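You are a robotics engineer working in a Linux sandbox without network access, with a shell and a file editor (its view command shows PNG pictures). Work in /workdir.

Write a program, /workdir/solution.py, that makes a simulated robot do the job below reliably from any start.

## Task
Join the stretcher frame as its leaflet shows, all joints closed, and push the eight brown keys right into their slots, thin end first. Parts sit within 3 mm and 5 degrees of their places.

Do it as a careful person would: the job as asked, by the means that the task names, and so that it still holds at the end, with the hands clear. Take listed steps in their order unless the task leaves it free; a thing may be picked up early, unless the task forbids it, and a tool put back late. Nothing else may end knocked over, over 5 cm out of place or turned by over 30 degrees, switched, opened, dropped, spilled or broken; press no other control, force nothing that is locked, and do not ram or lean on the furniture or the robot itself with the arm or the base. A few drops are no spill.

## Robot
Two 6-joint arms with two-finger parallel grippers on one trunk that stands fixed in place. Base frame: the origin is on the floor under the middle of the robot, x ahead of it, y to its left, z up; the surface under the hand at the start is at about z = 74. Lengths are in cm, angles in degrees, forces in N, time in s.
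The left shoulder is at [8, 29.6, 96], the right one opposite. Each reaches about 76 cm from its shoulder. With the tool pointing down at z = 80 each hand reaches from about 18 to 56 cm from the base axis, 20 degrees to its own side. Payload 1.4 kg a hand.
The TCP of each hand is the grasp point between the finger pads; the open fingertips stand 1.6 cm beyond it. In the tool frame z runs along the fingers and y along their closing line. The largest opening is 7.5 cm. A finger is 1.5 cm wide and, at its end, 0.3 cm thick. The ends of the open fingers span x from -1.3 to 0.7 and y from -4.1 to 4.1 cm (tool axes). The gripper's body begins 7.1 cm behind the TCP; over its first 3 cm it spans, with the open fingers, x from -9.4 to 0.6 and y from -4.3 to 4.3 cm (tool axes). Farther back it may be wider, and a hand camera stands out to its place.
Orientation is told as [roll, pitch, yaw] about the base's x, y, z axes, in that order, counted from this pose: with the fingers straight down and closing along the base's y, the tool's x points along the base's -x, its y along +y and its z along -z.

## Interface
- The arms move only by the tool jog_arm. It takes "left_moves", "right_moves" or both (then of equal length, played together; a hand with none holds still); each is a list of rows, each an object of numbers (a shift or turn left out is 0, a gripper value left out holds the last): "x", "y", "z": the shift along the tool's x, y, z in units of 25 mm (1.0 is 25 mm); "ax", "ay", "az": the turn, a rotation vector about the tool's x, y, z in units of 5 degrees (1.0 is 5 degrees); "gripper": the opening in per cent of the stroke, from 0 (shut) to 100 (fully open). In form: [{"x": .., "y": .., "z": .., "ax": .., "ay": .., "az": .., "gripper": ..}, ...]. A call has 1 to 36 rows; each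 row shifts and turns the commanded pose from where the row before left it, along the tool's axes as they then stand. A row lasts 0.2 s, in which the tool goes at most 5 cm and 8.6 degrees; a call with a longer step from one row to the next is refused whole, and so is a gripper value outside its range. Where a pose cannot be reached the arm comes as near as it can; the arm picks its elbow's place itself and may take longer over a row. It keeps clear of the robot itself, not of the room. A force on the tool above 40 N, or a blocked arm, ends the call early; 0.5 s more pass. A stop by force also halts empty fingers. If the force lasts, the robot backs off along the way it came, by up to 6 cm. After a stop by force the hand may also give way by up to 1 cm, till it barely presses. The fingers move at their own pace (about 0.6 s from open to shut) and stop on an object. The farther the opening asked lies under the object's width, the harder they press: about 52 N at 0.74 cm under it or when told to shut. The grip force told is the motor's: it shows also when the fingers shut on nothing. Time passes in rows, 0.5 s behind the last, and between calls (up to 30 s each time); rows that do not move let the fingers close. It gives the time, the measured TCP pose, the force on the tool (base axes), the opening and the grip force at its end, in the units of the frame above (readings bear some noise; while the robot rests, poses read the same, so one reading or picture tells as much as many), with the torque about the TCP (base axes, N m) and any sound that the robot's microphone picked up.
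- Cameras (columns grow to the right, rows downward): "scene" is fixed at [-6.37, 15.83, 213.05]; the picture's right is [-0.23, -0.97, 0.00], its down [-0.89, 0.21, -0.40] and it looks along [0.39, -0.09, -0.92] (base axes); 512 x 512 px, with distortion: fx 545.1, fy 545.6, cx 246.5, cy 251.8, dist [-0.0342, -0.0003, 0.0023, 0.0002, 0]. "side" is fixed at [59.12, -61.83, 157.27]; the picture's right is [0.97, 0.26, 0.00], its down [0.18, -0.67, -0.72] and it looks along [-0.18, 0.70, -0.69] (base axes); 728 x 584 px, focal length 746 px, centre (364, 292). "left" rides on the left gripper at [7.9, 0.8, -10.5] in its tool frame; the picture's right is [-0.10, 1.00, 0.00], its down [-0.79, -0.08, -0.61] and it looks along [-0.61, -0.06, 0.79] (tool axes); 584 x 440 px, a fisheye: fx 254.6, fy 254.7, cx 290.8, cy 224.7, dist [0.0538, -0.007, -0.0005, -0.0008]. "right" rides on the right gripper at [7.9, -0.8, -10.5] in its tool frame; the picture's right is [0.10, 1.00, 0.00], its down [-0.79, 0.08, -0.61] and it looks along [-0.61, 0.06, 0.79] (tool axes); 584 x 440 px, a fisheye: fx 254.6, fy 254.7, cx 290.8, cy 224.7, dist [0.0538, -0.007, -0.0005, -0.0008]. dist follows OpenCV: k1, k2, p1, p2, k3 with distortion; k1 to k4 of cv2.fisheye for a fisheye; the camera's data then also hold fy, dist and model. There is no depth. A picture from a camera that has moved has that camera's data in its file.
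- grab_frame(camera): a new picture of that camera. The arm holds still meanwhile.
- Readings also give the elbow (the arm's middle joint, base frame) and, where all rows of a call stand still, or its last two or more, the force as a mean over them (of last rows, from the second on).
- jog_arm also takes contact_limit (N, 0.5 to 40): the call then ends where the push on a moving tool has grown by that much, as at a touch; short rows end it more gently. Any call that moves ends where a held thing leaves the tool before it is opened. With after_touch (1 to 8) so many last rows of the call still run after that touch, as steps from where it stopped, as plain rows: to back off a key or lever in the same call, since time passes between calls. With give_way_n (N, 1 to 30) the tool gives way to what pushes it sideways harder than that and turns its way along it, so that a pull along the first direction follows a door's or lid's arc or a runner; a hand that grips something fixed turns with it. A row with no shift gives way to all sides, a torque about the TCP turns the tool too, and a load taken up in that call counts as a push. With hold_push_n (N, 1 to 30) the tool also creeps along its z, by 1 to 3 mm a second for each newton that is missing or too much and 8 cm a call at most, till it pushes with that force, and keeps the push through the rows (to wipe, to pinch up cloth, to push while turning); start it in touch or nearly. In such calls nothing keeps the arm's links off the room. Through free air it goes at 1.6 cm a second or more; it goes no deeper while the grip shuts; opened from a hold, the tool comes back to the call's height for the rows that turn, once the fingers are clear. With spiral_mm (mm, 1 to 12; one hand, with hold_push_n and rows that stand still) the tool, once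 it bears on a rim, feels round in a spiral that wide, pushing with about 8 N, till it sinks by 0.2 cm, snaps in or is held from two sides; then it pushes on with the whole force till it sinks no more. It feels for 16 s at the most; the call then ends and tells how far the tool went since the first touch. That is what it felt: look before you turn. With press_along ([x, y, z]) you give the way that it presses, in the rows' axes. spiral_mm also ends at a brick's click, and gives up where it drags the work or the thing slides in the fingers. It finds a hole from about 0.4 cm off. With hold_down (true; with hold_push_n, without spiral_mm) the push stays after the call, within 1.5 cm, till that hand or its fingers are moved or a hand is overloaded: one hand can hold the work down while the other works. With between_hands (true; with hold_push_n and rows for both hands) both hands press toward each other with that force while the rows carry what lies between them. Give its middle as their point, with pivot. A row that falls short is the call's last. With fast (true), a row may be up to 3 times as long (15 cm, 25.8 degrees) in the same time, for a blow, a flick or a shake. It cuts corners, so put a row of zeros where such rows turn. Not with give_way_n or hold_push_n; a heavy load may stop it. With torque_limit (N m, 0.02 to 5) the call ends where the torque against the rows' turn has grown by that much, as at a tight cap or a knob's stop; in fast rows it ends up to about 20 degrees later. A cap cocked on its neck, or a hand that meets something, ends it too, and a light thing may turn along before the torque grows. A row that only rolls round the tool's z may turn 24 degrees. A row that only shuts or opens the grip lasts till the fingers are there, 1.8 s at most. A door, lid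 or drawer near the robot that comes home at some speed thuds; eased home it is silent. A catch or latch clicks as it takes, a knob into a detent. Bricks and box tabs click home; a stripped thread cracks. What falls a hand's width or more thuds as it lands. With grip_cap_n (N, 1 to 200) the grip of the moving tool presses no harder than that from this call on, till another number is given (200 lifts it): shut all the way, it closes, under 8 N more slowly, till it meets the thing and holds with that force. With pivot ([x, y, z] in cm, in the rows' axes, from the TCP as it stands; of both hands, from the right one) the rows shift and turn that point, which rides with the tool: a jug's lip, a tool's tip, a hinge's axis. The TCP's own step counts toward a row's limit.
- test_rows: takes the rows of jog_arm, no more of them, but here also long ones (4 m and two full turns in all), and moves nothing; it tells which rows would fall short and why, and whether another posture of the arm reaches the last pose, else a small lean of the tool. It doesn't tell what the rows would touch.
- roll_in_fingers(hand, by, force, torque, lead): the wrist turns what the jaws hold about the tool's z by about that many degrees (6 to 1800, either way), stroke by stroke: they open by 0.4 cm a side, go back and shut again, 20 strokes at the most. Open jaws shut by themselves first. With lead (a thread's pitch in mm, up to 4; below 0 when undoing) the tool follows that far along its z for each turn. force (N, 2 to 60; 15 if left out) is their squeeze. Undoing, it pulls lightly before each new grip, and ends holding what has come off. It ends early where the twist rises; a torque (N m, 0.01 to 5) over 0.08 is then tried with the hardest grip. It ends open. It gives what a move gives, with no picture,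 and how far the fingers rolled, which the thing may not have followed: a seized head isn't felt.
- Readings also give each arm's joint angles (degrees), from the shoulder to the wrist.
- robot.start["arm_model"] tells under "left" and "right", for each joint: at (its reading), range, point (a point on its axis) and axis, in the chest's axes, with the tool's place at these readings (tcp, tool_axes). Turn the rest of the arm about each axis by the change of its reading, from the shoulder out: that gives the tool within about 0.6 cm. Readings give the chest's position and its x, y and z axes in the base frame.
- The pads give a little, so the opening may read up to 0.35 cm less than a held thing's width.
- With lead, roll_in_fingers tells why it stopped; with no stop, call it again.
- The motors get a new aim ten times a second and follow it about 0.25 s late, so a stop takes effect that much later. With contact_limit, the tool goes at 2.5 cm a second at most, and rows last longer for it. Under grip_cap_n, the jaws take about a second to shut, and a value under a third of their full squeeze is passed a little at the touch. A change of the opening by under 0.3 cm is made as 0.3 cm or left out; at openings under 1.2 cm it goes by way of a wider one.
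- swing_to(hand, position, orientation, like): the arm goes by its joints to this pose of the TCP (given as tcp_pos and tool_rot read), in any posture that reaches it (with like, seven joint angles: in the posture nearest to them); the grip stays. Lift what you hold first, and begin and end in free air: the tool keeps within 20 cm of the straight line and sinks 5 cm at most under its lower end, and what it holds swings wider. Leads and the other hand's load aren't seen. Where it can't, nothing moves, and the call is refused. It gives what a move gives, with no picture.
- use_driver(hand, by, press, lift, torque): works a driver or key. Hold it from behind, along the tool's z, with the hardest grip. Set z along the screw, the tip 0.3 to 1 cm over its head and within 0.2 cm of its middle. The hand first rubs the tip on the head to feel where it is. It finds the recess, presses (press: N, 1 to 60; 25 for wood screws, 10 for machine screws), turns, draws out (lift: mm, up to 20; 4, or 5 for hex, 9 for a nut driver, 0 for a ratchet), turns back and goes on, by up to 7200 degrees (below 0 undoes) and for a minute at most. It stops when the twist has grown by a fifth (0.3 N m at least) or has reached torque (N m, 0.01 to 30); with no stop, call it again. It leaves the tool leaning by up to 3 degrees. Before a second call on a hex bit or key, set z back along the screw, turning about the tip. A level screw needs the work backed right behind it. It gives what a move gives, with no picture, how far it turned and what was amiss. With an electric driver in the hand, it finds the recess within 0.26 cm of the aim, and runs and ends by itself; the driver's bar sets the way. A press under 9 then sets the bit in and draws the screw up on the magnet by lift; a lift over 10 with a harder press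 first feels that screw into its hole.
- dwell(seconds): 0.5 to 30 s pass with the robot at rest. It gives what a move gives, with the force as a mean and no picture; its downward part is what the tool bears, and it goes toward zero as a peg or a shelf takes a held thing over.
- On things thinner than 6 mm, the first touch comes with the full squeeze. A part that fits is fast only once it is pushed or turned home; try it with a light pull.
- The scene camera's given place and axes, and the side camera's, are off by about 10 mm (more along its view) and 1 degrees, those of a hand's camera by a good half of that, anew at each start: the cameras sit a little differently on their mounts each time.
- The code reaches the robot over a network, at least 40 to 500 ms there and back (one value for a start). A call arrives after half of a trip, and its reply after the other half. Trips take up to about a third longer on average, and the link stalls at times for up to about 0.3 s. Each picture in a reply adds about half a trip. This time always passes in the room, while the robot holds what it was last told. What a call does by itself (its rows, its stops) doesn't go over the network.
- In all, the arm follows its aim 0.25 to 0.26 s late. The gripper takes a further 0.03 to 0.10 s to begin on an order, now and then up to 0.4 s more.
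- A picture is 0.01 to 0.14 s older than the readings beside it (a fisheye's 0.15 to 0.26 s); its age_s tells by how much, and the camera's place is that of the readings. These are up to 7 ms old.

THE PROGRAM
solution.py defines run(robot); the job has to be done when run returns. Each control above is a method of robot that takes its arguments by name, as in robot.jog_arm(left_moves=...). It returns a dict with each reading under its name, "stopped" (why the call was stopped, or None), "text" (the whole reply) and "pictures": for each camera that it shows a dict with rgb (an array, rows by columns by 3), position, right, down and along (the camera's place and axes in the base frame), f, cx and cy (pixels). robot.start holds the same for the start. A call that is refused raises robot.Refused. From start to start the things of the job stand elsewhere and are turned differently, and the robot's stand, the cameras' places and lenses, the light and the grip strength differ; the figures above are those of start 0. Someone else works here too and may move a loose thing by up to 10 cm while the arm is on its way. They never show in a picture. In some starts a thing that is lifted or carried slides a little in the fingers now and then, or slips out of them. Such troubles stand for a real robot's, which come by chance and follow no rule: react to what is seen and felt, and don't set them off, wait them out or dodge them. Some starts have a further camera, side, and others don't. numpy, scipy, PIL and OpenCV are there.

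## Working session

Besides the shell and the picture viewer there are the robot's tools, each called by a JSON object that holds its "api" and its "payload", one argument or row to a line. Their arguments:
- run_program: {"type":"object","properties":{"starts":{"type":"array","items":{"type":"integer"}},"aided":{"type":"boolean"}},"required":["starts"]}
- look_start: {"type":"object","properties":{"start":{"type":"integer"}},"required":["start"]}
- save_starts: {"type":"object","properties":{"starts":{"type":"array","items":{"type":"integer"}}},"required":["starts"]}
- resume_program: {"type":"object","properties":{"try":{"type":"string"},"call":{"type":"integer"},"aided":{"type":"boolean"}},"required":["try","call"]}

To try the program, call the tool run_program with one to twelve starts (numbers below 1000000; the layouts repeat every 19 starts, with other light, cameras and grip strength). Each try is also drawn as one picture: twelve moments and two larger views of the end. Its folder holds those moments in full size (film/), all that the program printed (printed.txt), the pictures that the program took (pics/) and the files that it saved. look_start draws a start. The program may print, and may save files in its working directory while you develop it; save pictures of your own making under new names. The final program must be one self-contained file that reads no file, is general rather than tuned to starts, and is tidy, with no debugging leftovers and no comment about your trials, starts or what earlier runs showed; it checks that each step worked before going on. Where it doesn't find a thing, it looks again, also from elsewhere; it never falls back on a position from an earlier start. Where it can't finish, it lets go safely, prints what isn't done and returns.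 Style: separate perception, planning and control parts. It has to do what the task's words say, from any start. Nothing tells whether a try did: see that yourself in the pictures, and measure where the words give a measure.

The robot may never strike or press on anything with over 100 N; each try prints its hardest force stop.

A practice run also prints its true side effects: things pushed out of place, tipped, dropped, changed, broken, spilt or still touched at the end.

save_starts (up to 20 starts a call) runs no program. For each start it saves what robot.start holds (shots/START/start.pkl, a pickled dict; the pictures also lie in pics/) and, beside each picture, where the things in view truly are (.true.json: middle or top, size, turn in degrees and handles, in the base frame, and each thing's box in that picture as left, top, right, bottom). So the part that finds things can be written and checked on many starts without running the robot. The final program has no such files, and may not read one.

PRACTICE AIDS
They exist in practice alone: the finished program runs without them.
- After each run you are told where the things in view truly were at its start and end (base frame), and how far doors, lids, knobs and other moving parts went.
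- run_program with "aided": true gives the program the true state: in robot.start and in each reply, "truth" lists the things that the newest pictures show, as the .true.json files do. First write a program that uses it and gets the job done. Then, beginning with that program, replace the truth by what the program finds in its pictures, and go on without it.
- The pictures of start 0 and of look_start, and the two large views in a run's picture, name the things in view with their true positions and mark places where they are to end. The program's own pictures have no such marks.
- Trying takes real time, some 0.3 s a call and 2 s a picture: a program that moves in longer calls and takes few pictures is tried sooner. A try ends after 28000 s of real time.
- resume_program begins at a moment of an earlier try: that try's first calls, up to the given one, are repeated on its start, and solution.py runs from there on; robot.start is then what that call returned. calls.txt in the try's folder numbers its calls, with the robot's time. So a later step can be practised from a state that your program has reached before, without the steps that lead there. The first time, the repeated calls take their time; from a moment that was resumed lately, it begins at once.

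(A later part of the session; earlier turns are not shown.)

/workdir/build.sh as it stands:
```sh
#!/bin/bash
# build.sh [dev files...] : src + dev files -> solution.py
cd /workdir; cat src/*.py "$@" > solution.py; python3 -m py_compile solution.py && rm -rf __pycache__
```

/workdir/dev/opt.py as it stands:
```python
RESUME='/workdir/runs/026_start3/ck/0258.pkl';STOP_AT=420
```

```bash
cd /workdir && cat src/80_job* src/70_arm*
```

```text
# ======================================================================================
# The job
# ======================================================================================

MOST_STEPS = 160
SURE_FACING = 1.5


class Job:
    """Does, step by step, the first thing on the leaflet that is not yet seen to be done."""

    def __init__(self, robot):
        self.eyes = Eyes(robot)
        self.world, self.planner = self.eyes.world, Planner(self.eyes)
        self.skills = Skills(robot, self.planner)
        self.tries = Counter()
        self.frame = None           # known once the stamped bar lies at the site
        self.checked = False        # nothing was touched since the last look over the whole frame

    def may_try(self, limit, *what):
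        self.tries[what] += 1
        return self.tries[what] <= limit

    def run(self):
        try:
            for _ in range(MOST_STEPS):
                try:
                    self.skills.recover(self.frame)
                    if not (self.find_parts() or self.get_acquainted() or self.join() or self.key_up() or self.check()):
                        break
                except Setback as setback:
                    self.note(setback)
        except GiveUp as reason:
            print("Stopped:", reason)
        self.finish()

    def note(self, setback):
        if not self.may_try(40, "setback"):
            raise GiveUp(setback)

    def find_parts(self):
        """Looks for a lost part: where it last was, from the fixed camera, and then all over the bench."""
        for thing in self.world.all:
            if thing.lost and self.may_try(16, "find", thing):
                turn = self.tries["find", thing]
                near = thing if thing.pose is not None else self.world.rack
                if turn % 4 == 2 or self.eyes.terrain is None:
                    self.skills.survey()
                elif turn in (1, 3, 7) and near.pose is not None:
                    self.skills.view(apply(level(near.pose, TABLE_Z), lattice((-8, 0, 8), (-8, 0, 8), [0])), height=88.0)
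                else:
                    areas = lattice((38, 58), (-25, -5, 15, 35, 50), [TABLE_Z])
                    self.skills.view(areas[7 * turn % len(areas)] + lattice((-8, 0, 8), (-8, 0, 8), [0]), height=90.0)
                for other in self.world.things:
                    del self.tries["find", other]
                return True
            if thing.lost and thing.shape is not KEY:
                raise GiveUp("a part can't be found")
        return False

    def get_acquainted(self):
        """Looks closely at the parts with both hands, which also shows the arms' errors; then chooses the site."""
        world, eyes = self.world, self.eyes
        if self.planner.site is not None:
            return False
        for name, things in (("right", world.keys), ("left", world.longs + world.pieces)):
            if self.may_try(3, "first looks", name):
                points = np.array([thing.pose[:3, 3] for thing in things if not thing.lost] or [world.rack.pose[:3, 3]])
                self.skills.view(points, names=[name], height=92.0 - 2 * self.tries["first looks", name])
                return True
        for thing in world.longs + world.pieces:
            known = eyes.stamp_known() if thing.shape is LONG else eyes.brace_known()
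            if not known and self.may_try(2, "kind", thing):
                self.skills.view(apply(thing.pose, footprint(thing.shape) * (1, 1, -1)))
                return True
            if self.see_holes(thing, "first"):
                return True
        self.skills.survey()
        self.planner.choose_site()
        return True

    def see_holes(self, bar, occasion):
        """Looks at the face in which a bar's holes are believed to be, unless they were seen."""
        if bar.shape is BRACE or bar.facing >= SURE_FACING or not self.may_try(3, "holes", bar, occasion):
            return False
        holes = bar.shape.holes[np.abs(bar.shape.holes[:, 0]) < CORNER_AT - 1]
        self.skills.view(apply(bar.pose, holes), bar.pose[:3, 1], height=84.0)
        return True

    def join(self):
        """The stamped bar, the short bars, the brace and the other long bar, in this order."""
        planner, frame = self.planner, Frame(self.world)
        stamped, closing = frame.stamped, frame.closing
        frame.keep_solid()
        off = difference(stamped.pose, planner.site)
        begun = any(map(frame.entered, frame.pieces)) and self.frame
        placed = begun or (norm(off[:2]) < (2.0 if self.frame else 0.4) and abs(off[5]) < (6 if self.frame else 1.5))
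        self.frame, planner.joined = (frame, sum(frame.groups(), [])) if placed else (None, [])
        if not begun and closing in planner.lying_in(planner.lanes() + zones_at(LONG, planner.site)):
            return self.bring(closing, [[planner.waiting_place()]])
        if not placed:
            return self.bring(stamped, [[planner.site]])
        if not frame.entered(closing):
            if self.see_holes(stamped, "laid"):
                return True
            for piece in frame.pieces:
                if not frame.lined_up(piece, STAGING_GAP + 1.0):
                    return self.bring(piece, [[frame.place_of(piece, STAGING_GAP)]])
                if not frame.entered(piece):
                    return self.see_holes(piece, "laid") or self.slide(piece)
            piece = frame.astray()
            if piece and self.may_try(3, "straighten", piece, self.tries["slide", closing]):
                return self.slide(piece)
            if not frame.lined_up(closing, planner.wait - FRAME_DEPTH + 4):
                return self.bring(closing, [[planner.waiting_place()], [frame.place_of(closing, STAGING_GAP + 0.5)]])
            return self.see_holes(closing, "laid") or self.slide(closing)
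        keyed = all(frame.key_in(slot) for slot in frame.slots)
        begun = any(frame.key_in(slot) for slot in frame.slots)
        if frame.openness() > (0.5 if begun and not keyed else 0.17) and self.may_try(3, "press", begun, keyed):
            return self.slide(closing)
        return False

    def slide(self, bar):
        frame = self.frame
        if not self.may_try(12, "slide", bar):
            raise GiveUp("a joint does not close")
        self.checked = False
        way = np.array([frame.place_of(bar, gap) for gap in np.linspace(0, frame.misfit(bar).gap, 4)])
        ends = [Zone(where, np.array([SHORT_HALF if bar.shape is not LONG else LONG_HALF, BAR_WIDTH / 2]) + 0.2)
                for where in way]
        grasp = self.planner.hold_for([bar.pose, way[0]], holds_for(bar.shape)[0], bar)
        blockers = grasp.blockers + self.planner.lying_in(ends, bar, *frame.pieces, frame.closing)
        if blockers:
            return self.bring(blockers[0], clear=zones_at(bar.shape, way[0]) + zones_at(bar.shape, bar.pose, 1.0))
        self.skills.slide(frame, bar, grasp)
        return True

    def key_up(self):
        """The keys of the long bars, then those of the short bars."""
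        frame, planner = self.frame, self.planner
        for number, slot in enumerate(frame.slots):
            key = frame.key_in(slot)
            depth = slot.tip_of(key)[0] if key else 0
            spare = [key for key in self.world.keys if not key.lost and key not in planner.joined]
            if depth > KEY_HOME - 0.15 or not (key or spare) or not self.may_try(10, "slot", number):
                continue
            self.checked = False
            if depth > 1.2:
                grasp = planner.hold_for([slot.key_at(KEY_HOME)], squeezes_for(slot.corner), slot.bar, *frame.keys)
                self.skills.squeeze(frame, slot, key, grasp)
            elif key:
                grasp = planner.hold_for([key.pose, slot.key_at(KEY_ENTRY, True)], holds_for(KEY)[0], *frame.keys)
                self.skills.enter(self.skills.take(key, grasp.name, grasp.hold), frame, slot)
            else:
                key = min(spare, key=lambda k: norm(k.pose[:2, 3] - slot.key_at(0)[:2, 3]) + 20 * k.pose[2, 3]
                          + 30 * self.tries["take", k])
                self.bring(key, [[slot.key_at(KEY_READY, True), slot.key_at(KEY_ENTRY, True)]], slot=slot)
            return True
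        return False

    def bring(self, thing, goals=(), clear=(), slot=None):
        """One step toward getting a part to a goal or, without goals, out of the zones to keep clear."""
        planner, skills = self.planner, self.skills
        if len(clear) > 12:
            raise GiveUp("the parts block each other")
        if goals and thing.shape is not KEY:
            zones = zones_at(thing.shape, goals[0][0])
            for blocker in planner.lying_in(zones, thing):
                return self.bring(blocker, clear=zones)
        route = Route(planner, thing, goals, clear)
        most_skew = max(23 - 7 * self.tries["take", thing], 8)
        plan = route.grasp(most_skew) or planner.pull_for(thing, most_skew)
        if plan.blockers:
            around = [Zone(thing.pose, thing.shape.half[:2] + (2, 5))]
            return self.bring(plan.blockers[0], clear=[*clear, *around])
        if isinstance(plan, Pull):
            skills.pull(thing, plan)
            return True
        self.tries["take", thing] += 1
        arm = skills.take(thing, plan.name, plan.hold)
        skills.lift(arm)
        del self.tries["take", thing]
        where, path, is_goal = route.destination(plan.name, thing.shape is not KEY or not plan.hold.skew)
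        skills.carry(arm, path)
        if is_goal and slot:
            skills.enter(arm, self.frame, slot)
        else:
            skills.lay(arm, where)
        return True

    def check(self):
        """Looks over the finished frame, corner by corner."""
        if self.checked:
            return False
        self.skills.jolt(self.frame)
        for side in (1, -1):
            self.skills.view(apply(self.frame.stamped.pose, lattice(side * np.array([13.2, 18.4]), (1.6, 15.2), [1])))
        self.checked = True
        return True

    def finish(self):
        """Leaves the hands empty and clear, and tells what is not done."""
        for _ in range(3):
            try:
                self.skills.recover(self.frame)
                self.skills.park(*HANDS)
                break
            except Setback:
                continue
        frame = self.frame
        if not frame or not all(map(frame.entered, frame.homes)):
            print("Not done: the frame is not joined, and the keys are not in.")
            return
        missing = sum(not key or slot.tip_of(key)[0] < KEY_HOME - 0.3
                      for slot, key in zip(frame.slots, map(frame.key_in, frame.slots)))
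        if frame.openness() > 0.3:
            print("Not done: a joint is not closed.")
        if missing:
            print(f"Not done: {missing} of the keys are not right in.")


def run(robot):
    Job(robot).run()
# ======================================================================================
# Control: one arm
# ======================================================================================

FULL_OPENING, FULL_FORCE = 7.5, 200.0
LEAST_ELBOW = 33.0


class Arm:
    """Moves one tool to true poses; it keeps track of the pose that the motors are told to hold."""

    def __init__(self, robot, world, name):
        self.robot, self.world, self.name = robot, world, name
        self.model = world.hands[name]
        self.command = self.model.reading

    @property
    def tool(self):
        return self.model.tool

    @property
    def opening(self):
        return self.model.opening

    @property
    def load(self):
        return next((thing for thing in self.world.things if thing.holder is self.model), None)

    def send(self, rows, **options):
        """Plays rows; it is a setback if the arm stops early or falls short."""
        for first in range(0, len(rows), 36):
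            try:
                reply = self.robot.jog_arm(**{self.name + "_moves": rows[first:first + 36]}, **options)
            except self.robot.Refused as refusal:
                self.command = self.model.reading
                raise Setback(f"a move was refused: {refusal}") from refusal
            self.world.read(reply)
            short = [key for key in reply if "out of reach" in key and any("az" in row for row in rows)]
            stopped = reply["stopped"] or next(iter(short), None)
            if stopped:
                self.command = self.model.reading
                raise Setback(stopped)

    def play(self, commands, speed, turn, opening=None, **options):
        """Takes the command smoothly through a list of poses, at most speed cm and turn degrees a row."""
        knots = [self.command] + commands
        elbows = self.model.kinematics.solve(np.array(knots))[:, 2]
        if elbows[1:].min() < min(LEAST_ELBOW, elbows[0] - 0.5):
            raise Setback("the arm would be stretched")
        steps = [difference(b, a) for a, b in zip(knots, knots[1:])]
        marks = np.cumsum([0] + [max(norm(s[:3]) / speed, norm(s[3:]) / turn, 1e-6) for s in steps])
        count = int(np.ceil(marks[-1] + min(marks[-1], 3.0)))
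        pace = np.minimum(np.minimum(np.arange(1, count + 1), np.arange(count, 0, -1)), 4.0)
        rows, last = [], self.command
        for mark in np.cumsum(pace) / pace.sum() * marks[-1]:
            k = min(np.searchsorted(marks, mark), len(steps)) - 1
            now = nudged(knots[k], steps[k] * (mark - marks[k]) / (marks[k + 1] - marks[k]))
            local = inverse(last) @ now
            values = np.r_[local[:3, 3] / 2.5, rot_vector(local[:3, :3]) / 5.0]
            rows.append(dict(zip(("x", "y", "z", "ax", "ay", "az"), map(float, values))))
            last = now
        if opening is not None:
            rows[0]["gripper"], options["grip_cap_n"] = 100 * min(opening / FULL_OPENING, 1.0), FULL_FORCE
        self.command = commands[-1]
        self.send(rows, **options)

    def move(self, *tools, speed=3.0, turn=7.0, **options):
        """Goes through true tool poses in free air, on straight lines."""
        lead = difference(self.command, self.model.reading)
        if norm(lead[:3]) > 0.6 or norm(lead[3:]) > 2.0:
            self.command = self.model.reading
        self.play([self.model.reading_for(tool) for tool in tools], speed, turn, **options)

    def nudge(self, step, speed=1.0, **options):
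        """Shifts and turns the command by a step in the base frame."""
        self.play([nudged(self.command, np.r_[step, np.zeros(6 - len(step))])], speed, 3.0, **options)

    def steer(self, tool, speed=1.0, shift=0.06, turn=0.5, tries=3, **options):
        """Goes straight to a true pose close by, and works off what the joints' friction leaves.

        The wrist sticks in small turns, which would shift the tool; so these are left out.
        """
        wanted = self.model.reading_for(tool)
        for share in [1.0] + [0.85] * (tries - 1):
            left = difference(wanted, self.model.reading)
            left[3:] *= norm(left[3:]) >= turn
            if norm(left[:3]) < shift and not left[3:].any():
                break
            self.nudge(share * left, speed, **options)

    def press_to(self, floor, depth):
        """Tells the tool to be under a height as read; the depth holds at 40 cm from the base, nearer the arm is stiffer."""
        radius = norm(self.command[:2, 3] - self.model.kinematics.base[:2])
        self.nudge((floor - depth * min(radius / 40, 1) - self.command[2, 3]) * UP, 0.3)

    def relax(self):
        """Takes back most of the push with which the hand leans on something."""
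        lead = difference(self.command, self.model.reading)[:3]
        if norm(lead) > 0.25:
            self.nudge(-lead * (1 - 0.15 / norm(lead)))

    def wiggle(self, step):
        """Shifts the command slowly while it swings a little up and down."""
        count = max(int(round(norm(step) / 0.16)), 2)
        swings = [0.18 * (-1) ** k for k in range(count - 1)] + [0.0]
        self.play([shifted(self.command, step * k / count + swing * UP) for k, swing in enumerate(swings, 1)], 0.15, 3.0)

    def grip(self, opening, force=FULL_FORCE):
        """Sets the opening; with opening 0 it squeezes with that force. Gives the opening reached."""
        row = {"gripper": 100 * min(opening / FULL_OPENING, 1.0)}
        self.send([row] + [{"x": 0.0}] * (5 if force < FULL_FORCE else 1), grip_cap_n=force)
        return self.opening
```

```bash
cd /workdir && cat src/75_skills* src/65_frame*
```

```text
# ======================================================================================
# Control: looking, taking, laying down, sliding and keying
# ======================================================================================

PARKED = {"left": pose((18, 52, 97), TOOL_DOWN), "right": pose((18, -52, 97), TOOL_DOWN)}
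KEY_GRIP, LIGHT_GRIP, SQUEEZE = 12.0, 3.0, 25.0
TOUCH = 18.0            # a rise in force that friction alone doesn't give
LOWEST_TIP = TABLE_Z + 0.15
HOVER, PRELOAD = 0.3, 0.35      # how high a bar is lined up, and how far under the bench it is then told to be


def backed_off(tool, height):
    """The tool drawn back along its fingers till their tips are at this height."""
    lowest = hand_at(tool, 4.0)[:, 2].min()
    return tool @ pose((0, 0, -max(height - lowest, 0) / max(-tool[2, 2], 0.5)))


def top_of(thing):
    return thing.pose[2, 3] + thing.shape.half[2]


class Skills:
    """The single acts of the job. Each checks its outcome and raises a Setback if that is wrong."""

    def __init__(self, robot, planner):
        self.planner, self.eyes, self.world = planner, planner.eyes, planner.world
        self.arms = {name: Arm(robot, self.world, name) for name in HANDS}

    def park(self, *names):
        """Takes hands to the robot's sides, out of the way and out of the fixed camera's view."""
        for arm in map(self.arms.get, names):
            if norm(arm.tool[:3, 3] - PARKED[arm.name][:3, 3]) < 6:
                continue
            if self.eyes.terrain is None:
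                arm.move(PARKED[arm.name])
            else:
                arm.move(*self.planner.space().travel(arm.model, PARKED[arm.name], arm.opening))

    def reach(self, name, tool, opening):
        """Brings an empty hand to a pose."""
        self.park(*(other for other in HANDS if other != name))
        arm = self.arms[name]
        arm.move(*self.planner.space().travel(arm.model, tool, opening), opening=opening)
        return arm

    def survey(self):
        self.park(*HANDS)
        self.eyes.survey()

    def view(self, points, normal=UP, names=HANDS, height=86.0):
        """Looks at points of a face with a hand's camera."""
        name, tool = self.planner.viewpoint(points, normal, names, height)
        self.reach(name, tool, FULL_OPENING)
        self.eyes.look(name)

    def hover(self, name, opening, thing, over, tolerance):
        """Brings a hand to the pose that over() gives for the thing, and corrects it by what the camera shows."""
        planned = thing.pose
        arm = self.reach(name, shifted(over(), 1.5 * UP), opening)
        for again in (False, True, True):
            self.eyes.look(name)
            moved = difference(thing.pose, planned)
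            if thing.lost or norm(moved[:3]) > 1.2 or norm(moved[3:]) > 10:
                raise Setback("the part has moved")
            off = norm(difference(over(), arm.tool)[:2])
            arm.steer(over(), shift=0.1, turn=0.5)
            if off < (2 if again else 1) * tolerance:
                break
        return arm

    def descend(self, arm, tool, tolerance):
        arm.steer(tool, speed=0.8, shift=tolerance, turn=0.6, contact_limit=TOUCH)
        if norm(difference(tool, arm.tool)[:3]) > 0.4:
            raise Setback("the fingers are blocked")

    def take(self, thing, name, hold):
        """Closes a hand on a part."""
        is_key = thing.shape is KEY
        height = top_of(thing) + 0.6
        if thing in self.planner.joined and is_key:
            height = BAR_TOP + 0.3
        arm = self.hover(name, hold.opening, thing, lambda: backed_off(thing.pose @ hold.tool, height),
                         0.0 if is_key else 0.3)
        tool = thing.pose @ hold.tool
        self.descend(arm, shifted(tool, max(LOWEST_TIP - hand_at(tool, hold.opening)[:, 2].min(), 0) * UP),
                     0.07 if is_key else 0.15)
        arm.grip(0, KEY_GRIP if is_key else FULL_FORCE)
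        self.world.attach(thing, arm.model)
        self.world.seat(thing, (0.05, 0.05, 0.04, 1, 1, 3) if is_key else (0.04, 0.05, 0.08, 1, 0.5, 0.5))
        self.check_grip(arm)
        return arm

    @staticmethod
    def grips(arm):
        width = 2 * arm.load.shape.corners[0, :, 1].max()
        return -0.5 < arm.opening - width < 0.6

    def check_grip(self, arm):
        if not self.grips(arm):
            raise Setback("the part is not between the fingers")

    def look_at_load(self, arm, doubt=0.08):
        """Sees how the part lies in the fingers; it may have slid."""
        self.check_grip(arm)
        thing = arm.load
        self.world.loosen([thing], doubt * np.array([1, 0.25, 1, 5, 20, 5]), arm.tool)
        if thing not in self.eyes.look(arm.name).seen and thing.shape is not KEY:
            self.set_down(arm, shifted(arm.tool, self.drop_of(thing) * UP), 0.8)
            raise Setback("the part has slid in the fingers")

    def drop_of(self, thing):
        """How far a part in the hand must rise to rest on what is under it."""
        return min(self.planner.space(thing).rise(apply(thing.pose, footprint(thing.shape)), 0.0), 0.0)

    def lift(self, arm):
        tool = shifted(arm.tool, (1.5 if arm.load.shape is KEY else 0.9) * UP)
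        arm.move(in_reach(arm.model, tool), speed=0.8)
        self.look_at_load(arm)

    def carry(self, arm, path):
        arm.move(*path, speed=2.5, turn=6.0)
        self.look_at_load(arm)

    def lay(self, arm, where):
        """Lowers the part in the hand to a pose on the bench and lets go."""
        thing = arm.load
        tool = where @ inverse(thing.grip)
        tool = shifted(tool, max(LOWEST_TIP - hand_at(tool, arm.opening)[:, 2].min(), 0.04) * UP)
        arm.steer(shifted(tool, max(thing.pose[2, 3] - where[2, 3], 0.5) * UP), shift=0.1, turn=0.4, tries=2)
        self.set_down(arm, tool, 0.15)

    def set_down(self, arm, tool, doubt):
        """Lowers the hand to a pose, or till the part in it stands, and lets go."""
        thing = arm.load
        try:
            arm.steer(tool, speed=0.8, shift=0.12, turn=0.6, tries=2, contact_limit=TOUCH)
        except Setback:
            doubt = 0.8
        self.let_go(arm)
        self.world.loosen([thing], doubt * np.array([1, 1, 1.5, 13, 13, 20 if thing.shape is KEY else 5]))
        self.world.rest([thing], rest_height(thing.shape))
        self.withdraw(arm, top_of(thing))

    def let_go(self, arm, gap=1.3):
        arm.grip(arm.opening + gap)
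        self.world.detach(arm.load)

    def withdraw(self, arm, top):
        """Draws the fingers back from a part, and sees how it lies."""
        arm.move(backed_off(arm.tool, top + 1.5), speed=1.5)
        self.eyes.look(arm.name)

    def pull(self, bar, plan):
        """Lays the shut fingers over a bar's far edge and draws it nearer."""
        arm = self.hover(plan.name, 0.0, bar, lambda: shifted(bar.pose @ plan.hold.tool, 1.3 * UP), 0.2)
        way = -np.sign(plan.hold.skew) * bar.pose[:3, 1]
        arm.nudge(-1.3 * UP, 0.5)
        self.world.put(bar, plan.result, (1, 1, 0.003, 0.02, 0.02, 6))
        arm.nudge(0.5 * way - 1.3 * UP, 0.4)
        arm.nudge(plan.length * way, 0.6)
        arm.nudge(5 * UP)
        self.eyes.look(arm.name)

    def jolt(self, frame):
        """Something has touched the frame: it may have moved as a whole, and each bar with its keys."""
        groups = [[part for part in group if not part.holder] for group in frame.groups()]
        self.world.loosen(sum(groups, []), (0.15, 0.15, 0, 0, 0, 0.4))
        for group in filter(None, groups):
            self.world.loosen(group, (0.1, 0.1, 0, 0, 0, 0.4))

    def slide(self, frame, bar, grasp):
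        """Slides a bar that lies before its joints home along the bench."""
        arm = self.take(bar, grasp.name, grasp.hold)
        floor = arm.model.reading[2, 3]
        self.eyes.look(arm.name)
        if frame.entered(bar):
            if bar is not frame.closing:
                arm.press_to(floor, PRELOAD)
            self.ease(arm, frame)
        for attempt in range(5):
            if frame.entered(bar):
                break
            if attempt == 4:
                raise Setback("a tenon does not go in")
            if attempt:
                arm.nudge(0.3 * frame.stamped.pose[:3, 1], 0.3)
                arm.relax()
                arm.grip(0)
                self.world.seat(bar, (0.04, 0.02, 0.08, 0.3, 0.5, 0.3))
            self.line_up(arm, frame, floor)
            self.ease(arm, frame)
            self.glide(arm, frame, TENON_LENGTH - 0.8)
        end = -0.45 if bar is frame.closing else 0.0
        for gap in (0.5, end, end):
            if frame.misfit(bar).gap > max(gap, 0) + 0.12:
                self.glide(arm, frame, gap)
        arm.relax()
        if bar is not frame.closing:
            self.straighten(arm, frame)
        self.let_go(arm)
        self.world.loosen([bar], (0.05, 0.05, 0.1, 1, 1, 0.3))
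        self.world.rest([bar], BAR_Z)
        self.withdraw(arm, BAR_TOP)

    def line_up(self, arm, frame, floor):
        """Sets the bar in the hand down right before its joints. floor is the height read while it lies on the bench."""
        bar, bias = arm.load, 0.0
        for _ in range(3):
            for _ in range(3):
                where = shifted(frame.mouth(bar), HOVER * UP - bias * frame.stamped.pose[:3, 0])
                arm.steer(where @ inverse(bar.grip), speed=0.6, turn=0.4)
                self.look_at_load(arm, 0.02)
                if abs(frame.off_line(bar) + bias) < 0.08:
                    break
            aimed = frame.off_line(bar)
            arm.press_to(floor, PRELOAD / (2 if bar is frame.closing else 1))
            self.settle(arm)
            if abs(frame.off_line(bar)) < 0.12:
                break
            bias = np.clip(frame.off_line(bar) - aimed, -0.2, 0.2)
            arm.nudge((PRELOAD + HOVER) * UP)

    def ease(self, arm, frame):
        """Loosens the grip, so that the bar lies flat on the bench whatever the wrist does.

        A piece is then kept pressed down lightly; the closing bar is left free, to be pushed by one finger.
        """
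        bar = arm.load
        if bar is frame.closing:
            self.let_go(arm, 0.4)
            self.world.rest([bar], BAR_Z)
            way, slack = -frame.stamped.pose[:3, 1], arm.opening / 2 - bar.shape.half[1]
            arm.nudge((slack + 0.1) * way, 0.2)
            bar.pose = shifted(bar.pose, max((arm.tool - bar.pose)[:3, 3] @ way - slack, 0) * way)
            self.world.attach(bar, arm.model)
            self.world.loosen([bar], (0.02, 0.05, 0, 0, 0, 0.3), arm.tool)
        else:
            arm.grip(0, LIGHT_GRIP)
            self.settle(arm)

    def settle(self, arm):
        self.world.loosen([arm.load], (0.015, 0.02, 0.1, 1, 2, 0.3), arm.tool)
        self.world.rest([arm.load], BAR_Z)

    def step_to(self, arm, where):
        """The level step of the tool that takes the bar in it to a pose."""
        return difference(where @ inverse(level(arm.load.pose, BAR_Z)) @ arm.tool, arm.tool)

    def glide(self, arm, frame, gap):
        """Moves the bar in the hand over the bench till it is this far from home, and sees where it has got to."""
        bar, stamped = arm.load, frame.stamped
        way, across = -unit(stamped.pose[:3, 1] * (1, 1, 0)), unit(stamped.pose[:3, 0] * (1, 1, 0))
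        for _ in range(10):
            step, misfit = self.step_to(arm, frame.place_of(bar, gap)), frame.misfit(bar)
            ahead = misfit.gap - gap
            if ahead < (0.06 if gap > -0.1 else 0.15):
                break
            stride = 0.25 if misfit.gap > TENON_LENGTH - 0.1 else 0.6
            squaring = bar is frame.closing and misfit.gap < TENON_LENGTH - 0.7
            aside = -0.5 * np.clip(misfit.aside if squaring else frame.off_line(bar), -0.3, 0.3) * min(ahead / 0.25, 1)
            turn = 0 if bar is frame.closing else 0.4 * step[5]
            arm.nudge(np.r_[min(ahead + 0.05, stride) * way + aside * across, 0, 0, turn], 0.25)
            self.settle(arm)
        pushed = [part for group in frame.groups() if group[0] is not bar for part in group]
        pushed, beyond = pushed if bar is frame.closing else [stamped], max(-frame.misfit(bar).gap, 0)
        frame.keep_solid()
        for part in pushed:
            part.pose = shifted(part.pose, beyond * way)
        self.world.loosen(pushed, (0.05, 0.3, 0, 0, 0, 0.8), stamped.pose)
        self.jolt(frame)
        self.eyes.look(arm.name)
        frame.keep_solid()
        if stamped.lost:
            raise Setback("the frame has moved")

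    def straighten(self, arm, frame):
        """Swings a piece that is home about its joint till it stands square."""
        piece = arm.load
        for _ in range(3):
            near, far = frame.tenons(piece)
            if abs(far) < 0.07:
                break
            joint = frame.place_of(piece, 0)[:3, 3] - (SHORT_HALF + 1) * frame.stamped.pose[:3, 1]
            swing = pose(joint) @ flat(0, 0, 0, np.degrees(far / (2 * SHORT_HALF + 3.2))) @ pose(-joint)
            arm.nudge(self.step_to(arm, swing @ level(piece.pose, BAR_Z)), 0.3)
            self.settle(arm)

    def aim(self, arm, slot, above):
        """Brings the tip of the key in the hand to just before its slot."""
        key = arm.load
        for _ in range(3):
            where = shifted(slot.key_at(-0.35, True), above * UP)
            step = apply(where, (KEY_HALF, 0, 0)) - apply(key.pose, (KEY_HALF, 0, 0))
            if norm(step) < 0.08:
                break
            arm.steer(shifted(arm.tool, step), speed=0.3, shift=0.05)
            self.eyes.look(arm.name)

    def advance(self, arm, frame, slot, depth):
        """Works the key in the hand along its slot; gives whether it got there."""
        key = arm.load
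        arm.wiggle((depth - slot.tip_of(key)[0]) * slot.key_at(0, True)[:3, 0])
        self.jolt(frame)
        self.world.loosen([key], (0.05, 0.02, 0.05, 0.5, 2, 0.5), arm.tool)
        self.eyes.look(arm.name)
        self.check_grip(arm)
        return slot.tip_of(key)[0] > depth - 0.45

    def enter(self, arm, frame, slot):
        """Puts the key in the hand part way into its slot; a light grip lets it follow the slot."""
        key = arm.load
        if slot.tip_of(key)[0] < 0:
            ready = slot.key_at(KEY_READY, True)
            arm.steer(shifted(ready, (key.pose[2, 3] - ready[2, 3]) * UP) @ inverse(key.grip), shift=0.15, turn=1, tries=2)
            self.descend(arm, ready @ inverse(key.grip), 0.1)
        arm.grip(0, LIGHT_GRIP)
        self.look_at_load(arm)
        for above in (0.07, -0.12, 0.26):
            if slot.tip_of(key)[0] < 0.3:
                self.aim(arm, slot, above)
                if not self.advance(arm, frame, slot, 0.8):
                    arm.wiggle(-1.2 * key.pose[:3, 0])
                    self.look_at_load(arm)
                    continue
            if self.advance(arm, frame, slot, KEY_ENTRY + 0.15) or self.advance(arm, frame, slot, KEY_ENTRY):
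                break
        if slot.tip_of(key)[0] < 0.3:
            raise Setback("a key does not go in")
        arm.relax()
        self.let_go(arm, 0.6)
        self.world.loosen([key], (0.05, 0.05, 0.05, 1, 2, 2))
        self.withdraw(arm, BAR_TOP)

    def squeeze(self, frame, slot, key, grasp):
        """Closes the jaws across a key and its bar, which pushes the key home without moving the bar."""
        spare = (KEY_HOME - slot.tip_of(key)[0]) / 2

        def tool(back):
            return slot.key_at(KEY_HOME) @ pose((-back, 0, 0)) @ grasp.hold.tool

        arm = self.hover(grasp.name, FULL_OPENING, slot.bar, lambda: backed_off(tool(spare), BAR_TOP + 0.5), 0.15)
        self.descend(arm, tool(spare), 0.1)
        arm.steer(tool(0), speed=0.4, tries=1)
        arm.grip(0, 2 * LIGHT_GRIP)
        span = arm.grip(0, SQUEEZE)
        arm.grip(span + 1.0)
        self.jolt(frame)
        if span > KEY_SPAN - 0.5:
            depth = min(KEY_HOME + KEY_SPAN - span * abs(grasp.hold.tool[0, 1]), KEY_HOME)
            self.world.tie(key, slot.bar, slot.key_at(depth), (0.06, 0.06, 0.03, 1, 1, 2))
        self.withdraw(arm, BAR_TOP)

    def recover(self, frame):
        """After a setback: puts down whatever a hand still holds, and raises the hands."""
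        for arm in self.arms.values():
            thing = arm.load
            if thing and not self.grips(arm):
                self.world.detach(thing)
                thing.lost = True
                arm.grip(max(arm.opening, 2 * thing.shape.half[1]) + 0.8)
            elif thing:
                self.put_down(arm, frame)
            if hand_at(arm.tool, arm.opening)[:, 2].min() < BAR_TOP + 1:
                if frame:
                    self.jolt(frame)
                self.withdraw(arm, BAR_TOP)

    def put_down(self, arm, frame):
        thing = arm.load
        keyed = frame and thing.shape is KEY and any(slot.holds(thing) for slot in frame.slots)
        if not keyed and thing.pose[2, 3] > rest_height(thing.shape) + 0.35:
            try:
                where, path, _ = Route(self.planner, thing).destination(arm.name, False)
                self.carry(arm, path)
                return self.lay(arm, where)
            except Setback:
                if not arm.load or not self.grips(arm):
                    raise
                return self.set_down(arm, shifted(arm.tool, self.drop_of(thing) * UP), 0.3)
        arm.relax()
        self.let_go(arm, 0.8)
        self.world.loosen([thing], (0.3, 0.3, 0.3, 3, 3, 3))
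        if not keyed:
            self.world.rest([thing], rest_height(thing.shape))


Misfit = namedtuple("Misfit", "aside gap turn")


class Frame:
    """How far the frame is joined, judged from the believed poses."""

    def __init__(self, world):
        self.keys = world.keys
        self.closing, self.stamped = sorted(world.longs, key=lambda bar: bar.stamp)
        *shorts, brace = sorted(world.pieces, key=lambda piece: piece.shape is BRACE)
        self.homes = {}
        for bars, choices in ((shorts, itertools.permutations(SHORT_HOMES)), ([brace], zip(BRACE_HOMES))):
            self.homes.update(zip(bars, min(choices, key=lambda homes: sum(map(self.distance, bars, homes)))))
        self.pieces = list(self.homes)
        self.homes[self.closing] = CLOSING_HOME
        self.slots = slots_of([self.stamped, self.closing], sorted(shorts, key=lambda bar: self.homes[bar][0, 3]))

    def distance(self, bar, home):
        step = difference(bar.pose, self.stamped.pose @ home)
        return np.sqrt(norm(step[:2]) + 0.15 * abs(step[5]))

    def place_of(self, bar, gap):
        """A bar's pose this far from home."""
        return level(self.stamped.pose, BAR_Z) @ shifted(self.homes[bar], (0, gap, 0))

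    def misfit(self, bar):
        return Misfit(*difference(inverse(self.stamped.pose) @ bar.pose, self.homes[bar])[[0, 1, 5]])

    def lined_up(self, bar, most_gap):
        aside, gap, turn = self.misfit(bar)
        return abs(aside) < 1.5 and -0.6 < gap < most_gap and abs(turn) < 8

    def entered(self, bar):
        return self.lined_up(bar, TENON_LENGTH - 0.3)

    def tenons(self, piece):
        """How far a piece's tenons lie aside of their mortises: at the stamped bar and at the closing bar."""
        aside, _, turn = self.misfit(piece)
        swing = np.radians(turn) * (SHORT_HALF + TENON_LENGTH)
        return aside + swing, aside - swing

    def astray(self):
        """The piece, if any, whose free tenon the closing bar would miss."""
        far = {piece: self.tenons(piece)[1] for piece in self.pieces}
        worst = max(far, key=lambda piece: abs(far[piece] - np.median([0, *far.values()])))
        if max(far.values()) - min(far.values()) > 0.22 or abs(far[worst]) > 0.45:
            return worst
        return next((piece for piece in self.pieces if self.misfit(piece).gap > 0.7), None)

    def keep_solid(self):
        """Parts can't lie in each other: moves the believed pieces to between the long bars."""
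        _, gap, turn = self.misfit(self.closing)
        for piece in filter(self.entered, self.pieces):
            room = gap + np.radians(turn) * self.homes[piece][0, 3] if self.entered(self.closing) else np.inf
            now = self.misfit(piece).gap
            if not piece.holder:
                piece.pose = shifted(piece.pose, (np.clip(now, 0, max(room, 0)) - now) * self.stamped.pose[:3, 1])

    def mouth(self, bar):
        """The pose from which a bar is slid in: just before the joints that it closes, and in line with them."""
        if bar is not self.closing:
            return self.place_of(bar, TENON_LENGTH + 0.35)
        far = [self.tenons(piece)[1] for piece in self.pieces]
        gap = TENON_LENGTH + 0.35 + max(self.misfit(piece).gap for piece in self.pieces)
        return shifted(self.place_of(bar, gap), (min(far) + max(far)) / 2 * self.stamped.pose[:3, 0])

    def off_line(self, bar):
        """How far a bar's side of the joints that it closes is off their line."""
        if bar is not self.closing:
            return self.tenons(bar)[0]
        return (bar.pose - self.mouth(bar))[:3, 3] @ self.stamped.pose[:3, 0]

    def openness(self):
        """The widest that a corner's two joints are open together, or how far the frame is out of square."""
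        aside, gap, turn = self.misfit(self.closing)
        return max(gap + abs(np.radians(turn)) * CORNER_AT, abs(aside))

    def key_in(self, slot):
        return next((key for key in self.keys if not key.lost and slot.holds(key)), None)

    def groups(self):
        """The bars that are in the frame, each with its keys."""
        bars = [self.stamped] + list(filter(self.entered, self.homes))
        return [[bar] + [key for key in map(self.key_in, (s for s in self.slots if s.bar is bar)) if key] for bar in bars]
```

```bash
cd /workdir && cat src/20_shapes* src/50_holds* ; cat dev/f.sh
```

```text
# ======================================================================================
# Perception: shapes of the parts
# ======================================================================================

BENCH, WOOD, WOOD_SIDE, BROWN, HOLE, FINGER, UNKNOWN = range(7)

BAR_HEIGHT, BAR_WIDTH, BRACE_WIDTH = 3.4, 3.2, 2.6
LONG_HALF, SHORT_HALF, TENON_LENGTH = 20.0, 6.8, 2.2
TENON_WIDTH, TENON_HEIGHT, CHAMFER = 2.2, 1.0, 0.2
CORNER_AT = LONG_HALF - BAR_WIDTH / 2
LONG_SLOT_AT, SHORT_SLOT_AT = 13.2, 3.2
MORTISE_DARK, SLOT_DARK = (2.28, 1.0), (1.54, 0.53)      # the part of each opening that looks dark
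KEY_HALF, KEY_THICK, KEY_HEAD, KEY_TIP, KEY_BEVEL = 2.49, 0.5, 1.82, 1.14, 0.14
RACK_HALF, RACK_PLATE, RACK_TOP = (11.0, 7.5), 0.4, 1.62
RAIL_AT, RAIL_WIDTH, RAIL_HALF = 4.0, 2.52, 10.5
BAR_Z, BAR_TOP = TABLE_Z + BAR_HEIGHT / 2, TABLE_Z + BAR_HEIGHT
# Sections of a finger: tool z, from x, to x, inner and outer face counted from the pad.
FINGER_SECTIONS = ((-5.2, -6.55, 0.82, 0.37, 2.32), (-1.12, -2.8, 0.75, 0.05, 0.72),
                   (1.6, -0.52, 0.7, 0.0, 0.28))

BLOCK_FACES = ((0, 1, 3, 2), (4, 5, 7, 6), (0, 1, 5, 4), (2, 3, 7, 6), (0, 2, 6, 4), (1, 3, 7, 5))
BLOCK_EDGES = [(tuple(sorted(set(f) & set(g))), (i, j))
               for (i, f), (j, g) in itertools.combinations(enumerate(BLOCK_FACES), 2)
               if len(set(f) & set(g)) == 2]


def loft(sections):
    """Convex blocks between rectangles (x, y0, y1, z0, z1) that follow each other along x."""
    rings = [[(x, y, z) for y in (y0, y1) for z in (z0, z1)] for x, y0, y1, z0, z1 in sections]
    return [np.array(a + b, float) for a, b in zip(rings, rings[1:])]


def box(x0, x1, y0, y1, z0, z1):
    return loft([(x0, y0, y1, z0, z1), (x1, y0, y1, z0, z1)])


def taper(sections):
    """Like loft, for centred rectangles (x, width, height)."""
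    return loft([(x, -w / 2, w / 2, -h / 2, h / 2) for x, w, h in sections])


class Shape:
    """Convex blocks with a material each, and points along their edges."""

    def __init__(self, groups, spacing=0.2):
        self.corners = np.array([b for blocks, _ in groups for b in blocks])
        self.material = np.array([m for blocks, m in groups for _ in blocks])
        quads = self.corners[:, np.array(BLOCK_FACES)]
        normal = unit(np.cross(quads[:, :, 2] - quads[:, :, 0], quads[:, :, 3] - quads[:, :, 1]))
        outward = quads.mean(2) - self.corners.mean(1)[:, None]
        self.normal = normal * np.sign((normal * outward).sum(-1, keepdims=True))
        self.offset = (self.normal * quads.mean(2)).sum(-1)
        rows = []
        for block, corners in enumerate(self.corners):
            for (a, b), faces in BLOCK_EDGES:
                length = norm(corners[b] - corners[a])
                count = int(round(length / spacing))
                rows += [(block, a, b, *faces, k, (k + 0.5) / count) for k in range(count)]
        rows = np.array(rows)
        block, a, b, face_a, face_b, self.rank = rows[:, :6].astype(int).T
        start, end = self.corners[block, a], self.corners[block, b]
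        self.points = start + rows[:, 6:] * (end - start)
        self.tangents = unit(end - start)
        self.sides = np.stack([self.normal[block, face_a], self.normal[block, face_b]], 1)
        self.spacing = spacing
        self.half = np.abs(self.corners).max((0, 1))
        self.holes = self.corners[self.material == HOLE].mean(1)


def hole(at, size):
    """A dark opening in a bar's inner face; its lower lip is lit."""
    width, height = size
    return box(at - width / 2, at + width / 2, BAR_WIDTH / 2 - 0.02, BAR_WIDTH / 2 + 0.003,
               0.055 - height / 2, 0.055 + height / 2)


def long_shape():
    """x runs along the bar, y out of the face with the mortises, z up."""
    holes = hole(0, MORTISE_DARK)
    for s in (-1, 1):
        holes += hole(s * CORNER_AT, MORTISE_DARK) + hole(s * LONG_SLOT_AT, SLOT_DARK)
    body = taper([(-LONG_HALF, BAR_WIDTH, BAR_HEIGHT), (LONG_HALF, BAR_WIDTH, BAR_HEIGHT)])
    return Shape([(body, WOOD), (holes, HOLE)])


def short_shape(width, slots):
    """x runs along the bar, y out of the face with the key slots, z up."""
    blocks = taper([(-SHORT_HALF, width, BAR_HEIGHT), (SHORT_HALF, width, BAR_HEIGHT)])
    w, h, end = TENON_WIDTH, TENON_HEIGHT, SHORT_HALF + TENON_LENGTH
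    holes = []
    for s in (-1, 1):
        blocks += taper([(s * SHORT_HALF, w, h), (s * (end - CHAMFER), w, h),
                         (s * end, w - 2 * CHAMFER, h - 2 * CHAMFER)])
        if slots:
            holes += hole(s * SHORT_SLOT_AT, SLOT_DARK)
    return Shape([(blocks, WOOD), (holes, HOLE)])


def key_shape():
    """x points to the thin end, z up."""
    return Shape([(taper([(-KEY_HALF, KEY_HEAD, KEY_THICK), (KEY_HALF - KEY_BEVEL, KEY_TIP, KEY_THICK),
                          (KEY_HALF, KEY_TIP - 2.4 * KEY_BEVEL, KEY_THICK - 2 * KEY_BEVEL)]), BROWN)], 0.1)


def rack_shape():
    """x runs along the rails; the origin lies on the bench."""
    blocks = box(-RACK_HALF[0], RACK_HALF[0], -RACK_HALF[1], RACK_HALF[1], 0, RACK_PLATE)
    for y in (-RAIL_AT, RAIL_AT):
        blocks += box(-RAIL_HALF, RAIL_HALF, y - RAIL_WIDTH / 2, y + RAIL_WIDTH / 2, RACK_PLATE, RACK_TOP)
    return Shape([(blocks, WOOD)])


LONG, SHORT, BRACE = long_shape(), short_shape(BAR_WIDTH, True), short_shape(BRACE_WIDTH, False)
KEY, RACK = key_shape(), rack_shape()


@functools.cache
def gripper_shape(opening, margin=0.0):
    """The fingers and the gripper's body in the tool frame."""
    fingers = []
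    for s in (-1, 1):
        rings = [(z + margin, x0 - margin, x1 + margin, s * (opening / 2 + inner - margin),
                  s * (opening / 2 + outer + margin)) for z, x0, x1, inner, outer in FINGER_SECTIONS]
        fingers += [b[:, [1, 2, 0]] for b in loft(rings)]
    base = FINGER_SECTIONS[0][0] + 0.3
    reach = max(opening / 2 + 3.0, 5.2)
    roots = [box(-9.4, 1.0, *sorted((s * (opening / 2 - 0.1), s * (opening / 2 + 3.0))), -7.0, base)[0]
             for s in (-1, 1)]
    body = box(-9.4, 1.2, -reach, reach, -20.0, -5.9)
    return Shape([(fingers, FINGER), (roots + body, UNKNOWN)], 0.1)


# ======================================================================================
# Planning: the frame's layout and the ways to take hold of its parts
# ======================================================================================

FRAME_DEPTH = BAR_WIDTH + 2 * SHORT_HALF        # from the stamped bar's middle to the other long bar's
STAGING_GAP = TENON_LENGTH + 0.6                # how far from home a part is laid down before it is slid in
LEAST_WAIT = FRAME_DEPTH + 2 * STAGING_GAP      # where the other long bar leaves just enough room for that
KEY_HOME, KEY_ENTRY, KEY_READY = 2.4, 1.6, -1.2     # depths of a key's tip in its slot
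KEY_SPAN = BAR_WIDTH + 2 * KEY_HALF - KEY_HOME
KEY_SLANT = 7.0                                 # the second key of a corner passes the first at this angle

# Homes in the stamped bar's frame; the slots of the short bars face inward.
SHORT_HOMES = [flat(side * CORNER_AT, FRAME_DEPTH / 2, 0, side * 90) for side in (1, -1)]
BRACE_HOMES = [flat(0, FRAME_DEPTH / 2, 0, yaw) for yaw in (90, -90)]
CLOSING_HOME = flat(0, FRAME_DEPTH, 0, 180)

Hold = namedtuple("Hold", "tool opening cost skew")
Zone = namedtuple("Zone", "pose half")


class Holds:
    """A family of tool poses in a part's frame, as arrays."""

    def __init__(self, holds):
        self.holds = holds
        self.tools, self.openings, self.costs, self.skews = (np.array(column) for column in zip(*holds))

    def __getitem__(self, index):
        return self.holds[index]


def tool_at(tip, flip, pitch, skew):
    """The tool with its fingertips about a point: pitched about its closing line, then skewed about the part's x."""
    matrix = rot((skew, 0, 0)) @ rot((0, pitch, 0)) @ rot((0, 0, flip)) @ TOOL_DOWN
    return pose(tip - matrix @ (0.1, 0, 1.6), matrix)


def tip_drop(pitch, skew, opening):
    """How far the fingertips' lowest corner lies under their middle."""
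    return 0.6 * abs(np.sin(np.radians(pitch))) + (opening / 2 + 0.3) * abs(np.sin(np.radians(skew)))


def bar_hold(width, at, flip, pitch, skew):
    """A skewed hold bears on the far top edge and low on the near face; the bar then rolls flat against the pads."""
    sine, cosine = np.sin(np.radians(abs(skew))), np.cos(np.radians(skew))
    opening = width * cosine + 2.7 * sine + (1.2 if skew else 1.6)
    height = 0.5 + tip_drop(pitch, skew, opening) - BAR_HEIGHT / 2
    aside = (0.35 - height) * np.tan(np.radians(skew))
    cost = 0.08 * abs(at) + (pitch / 30) ** 2 + (skew / 12) ** 2
    return Hold(tool_at(np.array([at, aside, height]), flip, pitch, skew), opening, cost, skew)


def key_hold(flip, pitch, skew):
    """Keys are held by the head, with the fingertips hardly under their lower face."""
    tip = np.array([-2.0, 0, tip_drop(pitch, 0, 0) - 0.18])
    return Hold(tool_at(tip, flip, pitch, skew), 3.2, (pitch / 9) ** 2 + (skew / 12) ** 2, skew)


@functools.cache
def holds_for(shape):
    """The upright holds on a part, and all holds: those once for each skew, in the same order."""
    if shape is KEY:
        holds = [key_hold(flip, pitch, skew) for skew in (0, 8, -8, 16, -16, 23, -23)
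                 for flip in (0, 180) for pitch in (0, 7, -7, 14, -14)]
    else:
        places = (0, 3, -3, 4.5, -4.5) if shape is LONG else (0, 1.5, -1.5, 5, -5)
        holds = [bar_hold(2 * shape.corners[0, :, 1].max(), at, flip, pitch, skew)
                 for skew in (0, 8, -8, 15, -15, 21, -21) for at in places for flip in (0, 180)
                 for pitch in (0, 12, -12, 24, -24, 35, -35, 45, -45)]
    return Holds([hold for hold in holds if not hold.skew]), Holds(holds)


@functools.cache
def hooks_for(shape):
    """Shut fingers laid over a bar's far top edge, or a tenon's, to draw it nearer."""
    edges = [(at, shape.corners[0, :, 1].max(), BAR_HEIGHT / 2, flip) for flip in (0, 180)
             for at in ((0, 6, -6, 12, -12, 18, -18) if shape is LONG else (0, 5.5, -5.5))]
    if shape is not LONG:
        edges += [(at, TENON_WIDTH / 2, TENON_HEIGHT / 2, flip) for at, flip in ((8.3, 0), (-8.3, 180))]
    hooks = []
    for (at, half, top, flip), side, lean, pitch in itertools.product(edges, (1, -1), range(30, 63, 4),
                                                                      (0, 15, -15, 30, -30)):
        tool = tool_at(np.array([at, side * half, top]), flip, pitch, side * lean)
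        tool = tool @ pose((0, 0.45 * np.sign(tool[2, 1]), 1.0))
        hooks.append(Hold(tool, 0.0, (lean / 30) ** 2 + (pitch / 30) ** 2, side * lean))
    return Holds(hooks)


@functools.cache
def squeezes_for(corner):
    """Jaws across a key that is home and its bar, in the key's frame; corner is the side of a key to keep clear of."""
    holds = []
    for flip, pitch, skew in itertools.product((90, -90), (0, 12, -12, 22, -22), (0, 7, -7, 13, -13)):
        turn = flat(0, 0, 0, 90)
        tool = turn @ tool_at(np.zeros(3), flip - 90, pitch, skew)
        if tool[1, 0] * corner < 0 and tool[1, 2] * corner < -0.01:
            continue
        aside = -corner * (0.25 if tool[1, 0] * corner > 0 else 0.5)
        inner = -KEY_SPAN / 2 * tool[2, 1] * np.sign(tool[0, 1])
        tool = shifted(tool, (KEY_SPAN / 2 - KEY_HALF, aside, tip_drop(pitch, 0, 0) - 0.55 - inner))
        holds.append(Hold(tool, 7.5, (pitch / 15) ** 2 + (skew / 7) ** 2 + abs(aside), skew))
    return Holds(holds)


class Slot:
    """A key slot. corner is the side, in the key's frame, on which the corner's first key stands (0: it is the first)."""

    def __init__(self, bar, at):
        self.bar, self.at = bar, at
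        self.corner = np.sign(at) if bar.shape is SHORT else 0

    def key_at(self, depth, slanted=False):
        """The pose of a key whose tip is this deep in the slot."""
        tip = flat(self.at, BAR_WIDTH / 2 - depth, 0, -90 + slanted * self.corner * KEY_SLANT)
        return self.bar.pose @ tip @ pose((-KEY_HALF, 0, 0))

    def tip_of(self, key):
        """Where a key's tip is: its depth, and how far it is to the side and above."""
        return apply(inverse(self.key_at(0)) @ key.pose, (KEY_HALF, 0, 0)) - (KEY_HALF, 0, 0)

    def holds(self, key):
        depth, aside, above = self.tip_of(key)
        return 0.3 < depth < KEY_HOME + 0.7 and abs(aside) < 0.7 and abs(above) < 0.6


def slots_of(longs, shorts):
    """The eight slots in the leaflet's order."""
    return ([Slot(bar, side * LONG_SLOT_AT) for bar in longs for side in (1, -1)]
            + [Slot(bar, side * SHORT_SLOT_AT) for bar in shorts for side in (1, -1)])


@functools.cache
def footprint(shape):
    """Points that cover a part's underside."""
    points = []
    for block in shape.corners[shape.material != HOLE]:
        (x0, y0, z), (x1, y1, _) = block.min(0), block.max(0)
        points.append(lattice(np.linspace(x0, x1, int((x1 - x0) / 1.3) + 2), (y0, 0, y1), [z]))
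    return np.vstack(points)


def zones_at(shape, where, margin=0.3):
    """The areas that must be free to lay a bar down at this pose: its own, and that of the fingers."""
    return [Zone(where, shape.half[:2] + margin), Zone(where, np.array([5.5, 3.6]) + margin)]


def within(points, zones):
    """For each row of points, whether any of them lies in a zone."""
    hit = np.zeros(points.shape[:-2], bool)
    for zone in zones:
        hit |= (np.abs(apply(inverse(zone.pose), points)[..., :2]) < zone.half).all(-1).any(-1)
    return hit


#!/bin/bash
# f.sh run from to : compact log between STEP numbers
awk -v a=$2 -v b=${3:-99999} '/^STEP/{on=($2>=a&&$2<b)} on' /workdir/runs/$1*/log.txt | sed 's/ r0:[0-9/!]*//; s/ S \[\([0-9. -]*\) 7[0-9.]*|[^ ]* [^ ]* / S[\1 /; s/ t=[0-9.]* p=/ /; s/ g=.*[0-9] $//' | cut -c1-200
```

```bash
cd /workdir && echo "STOP_AT=1400" > dev/opt.py && ./build.sh dev/harness.py dev/opt.py
```

```text
(no output)
```

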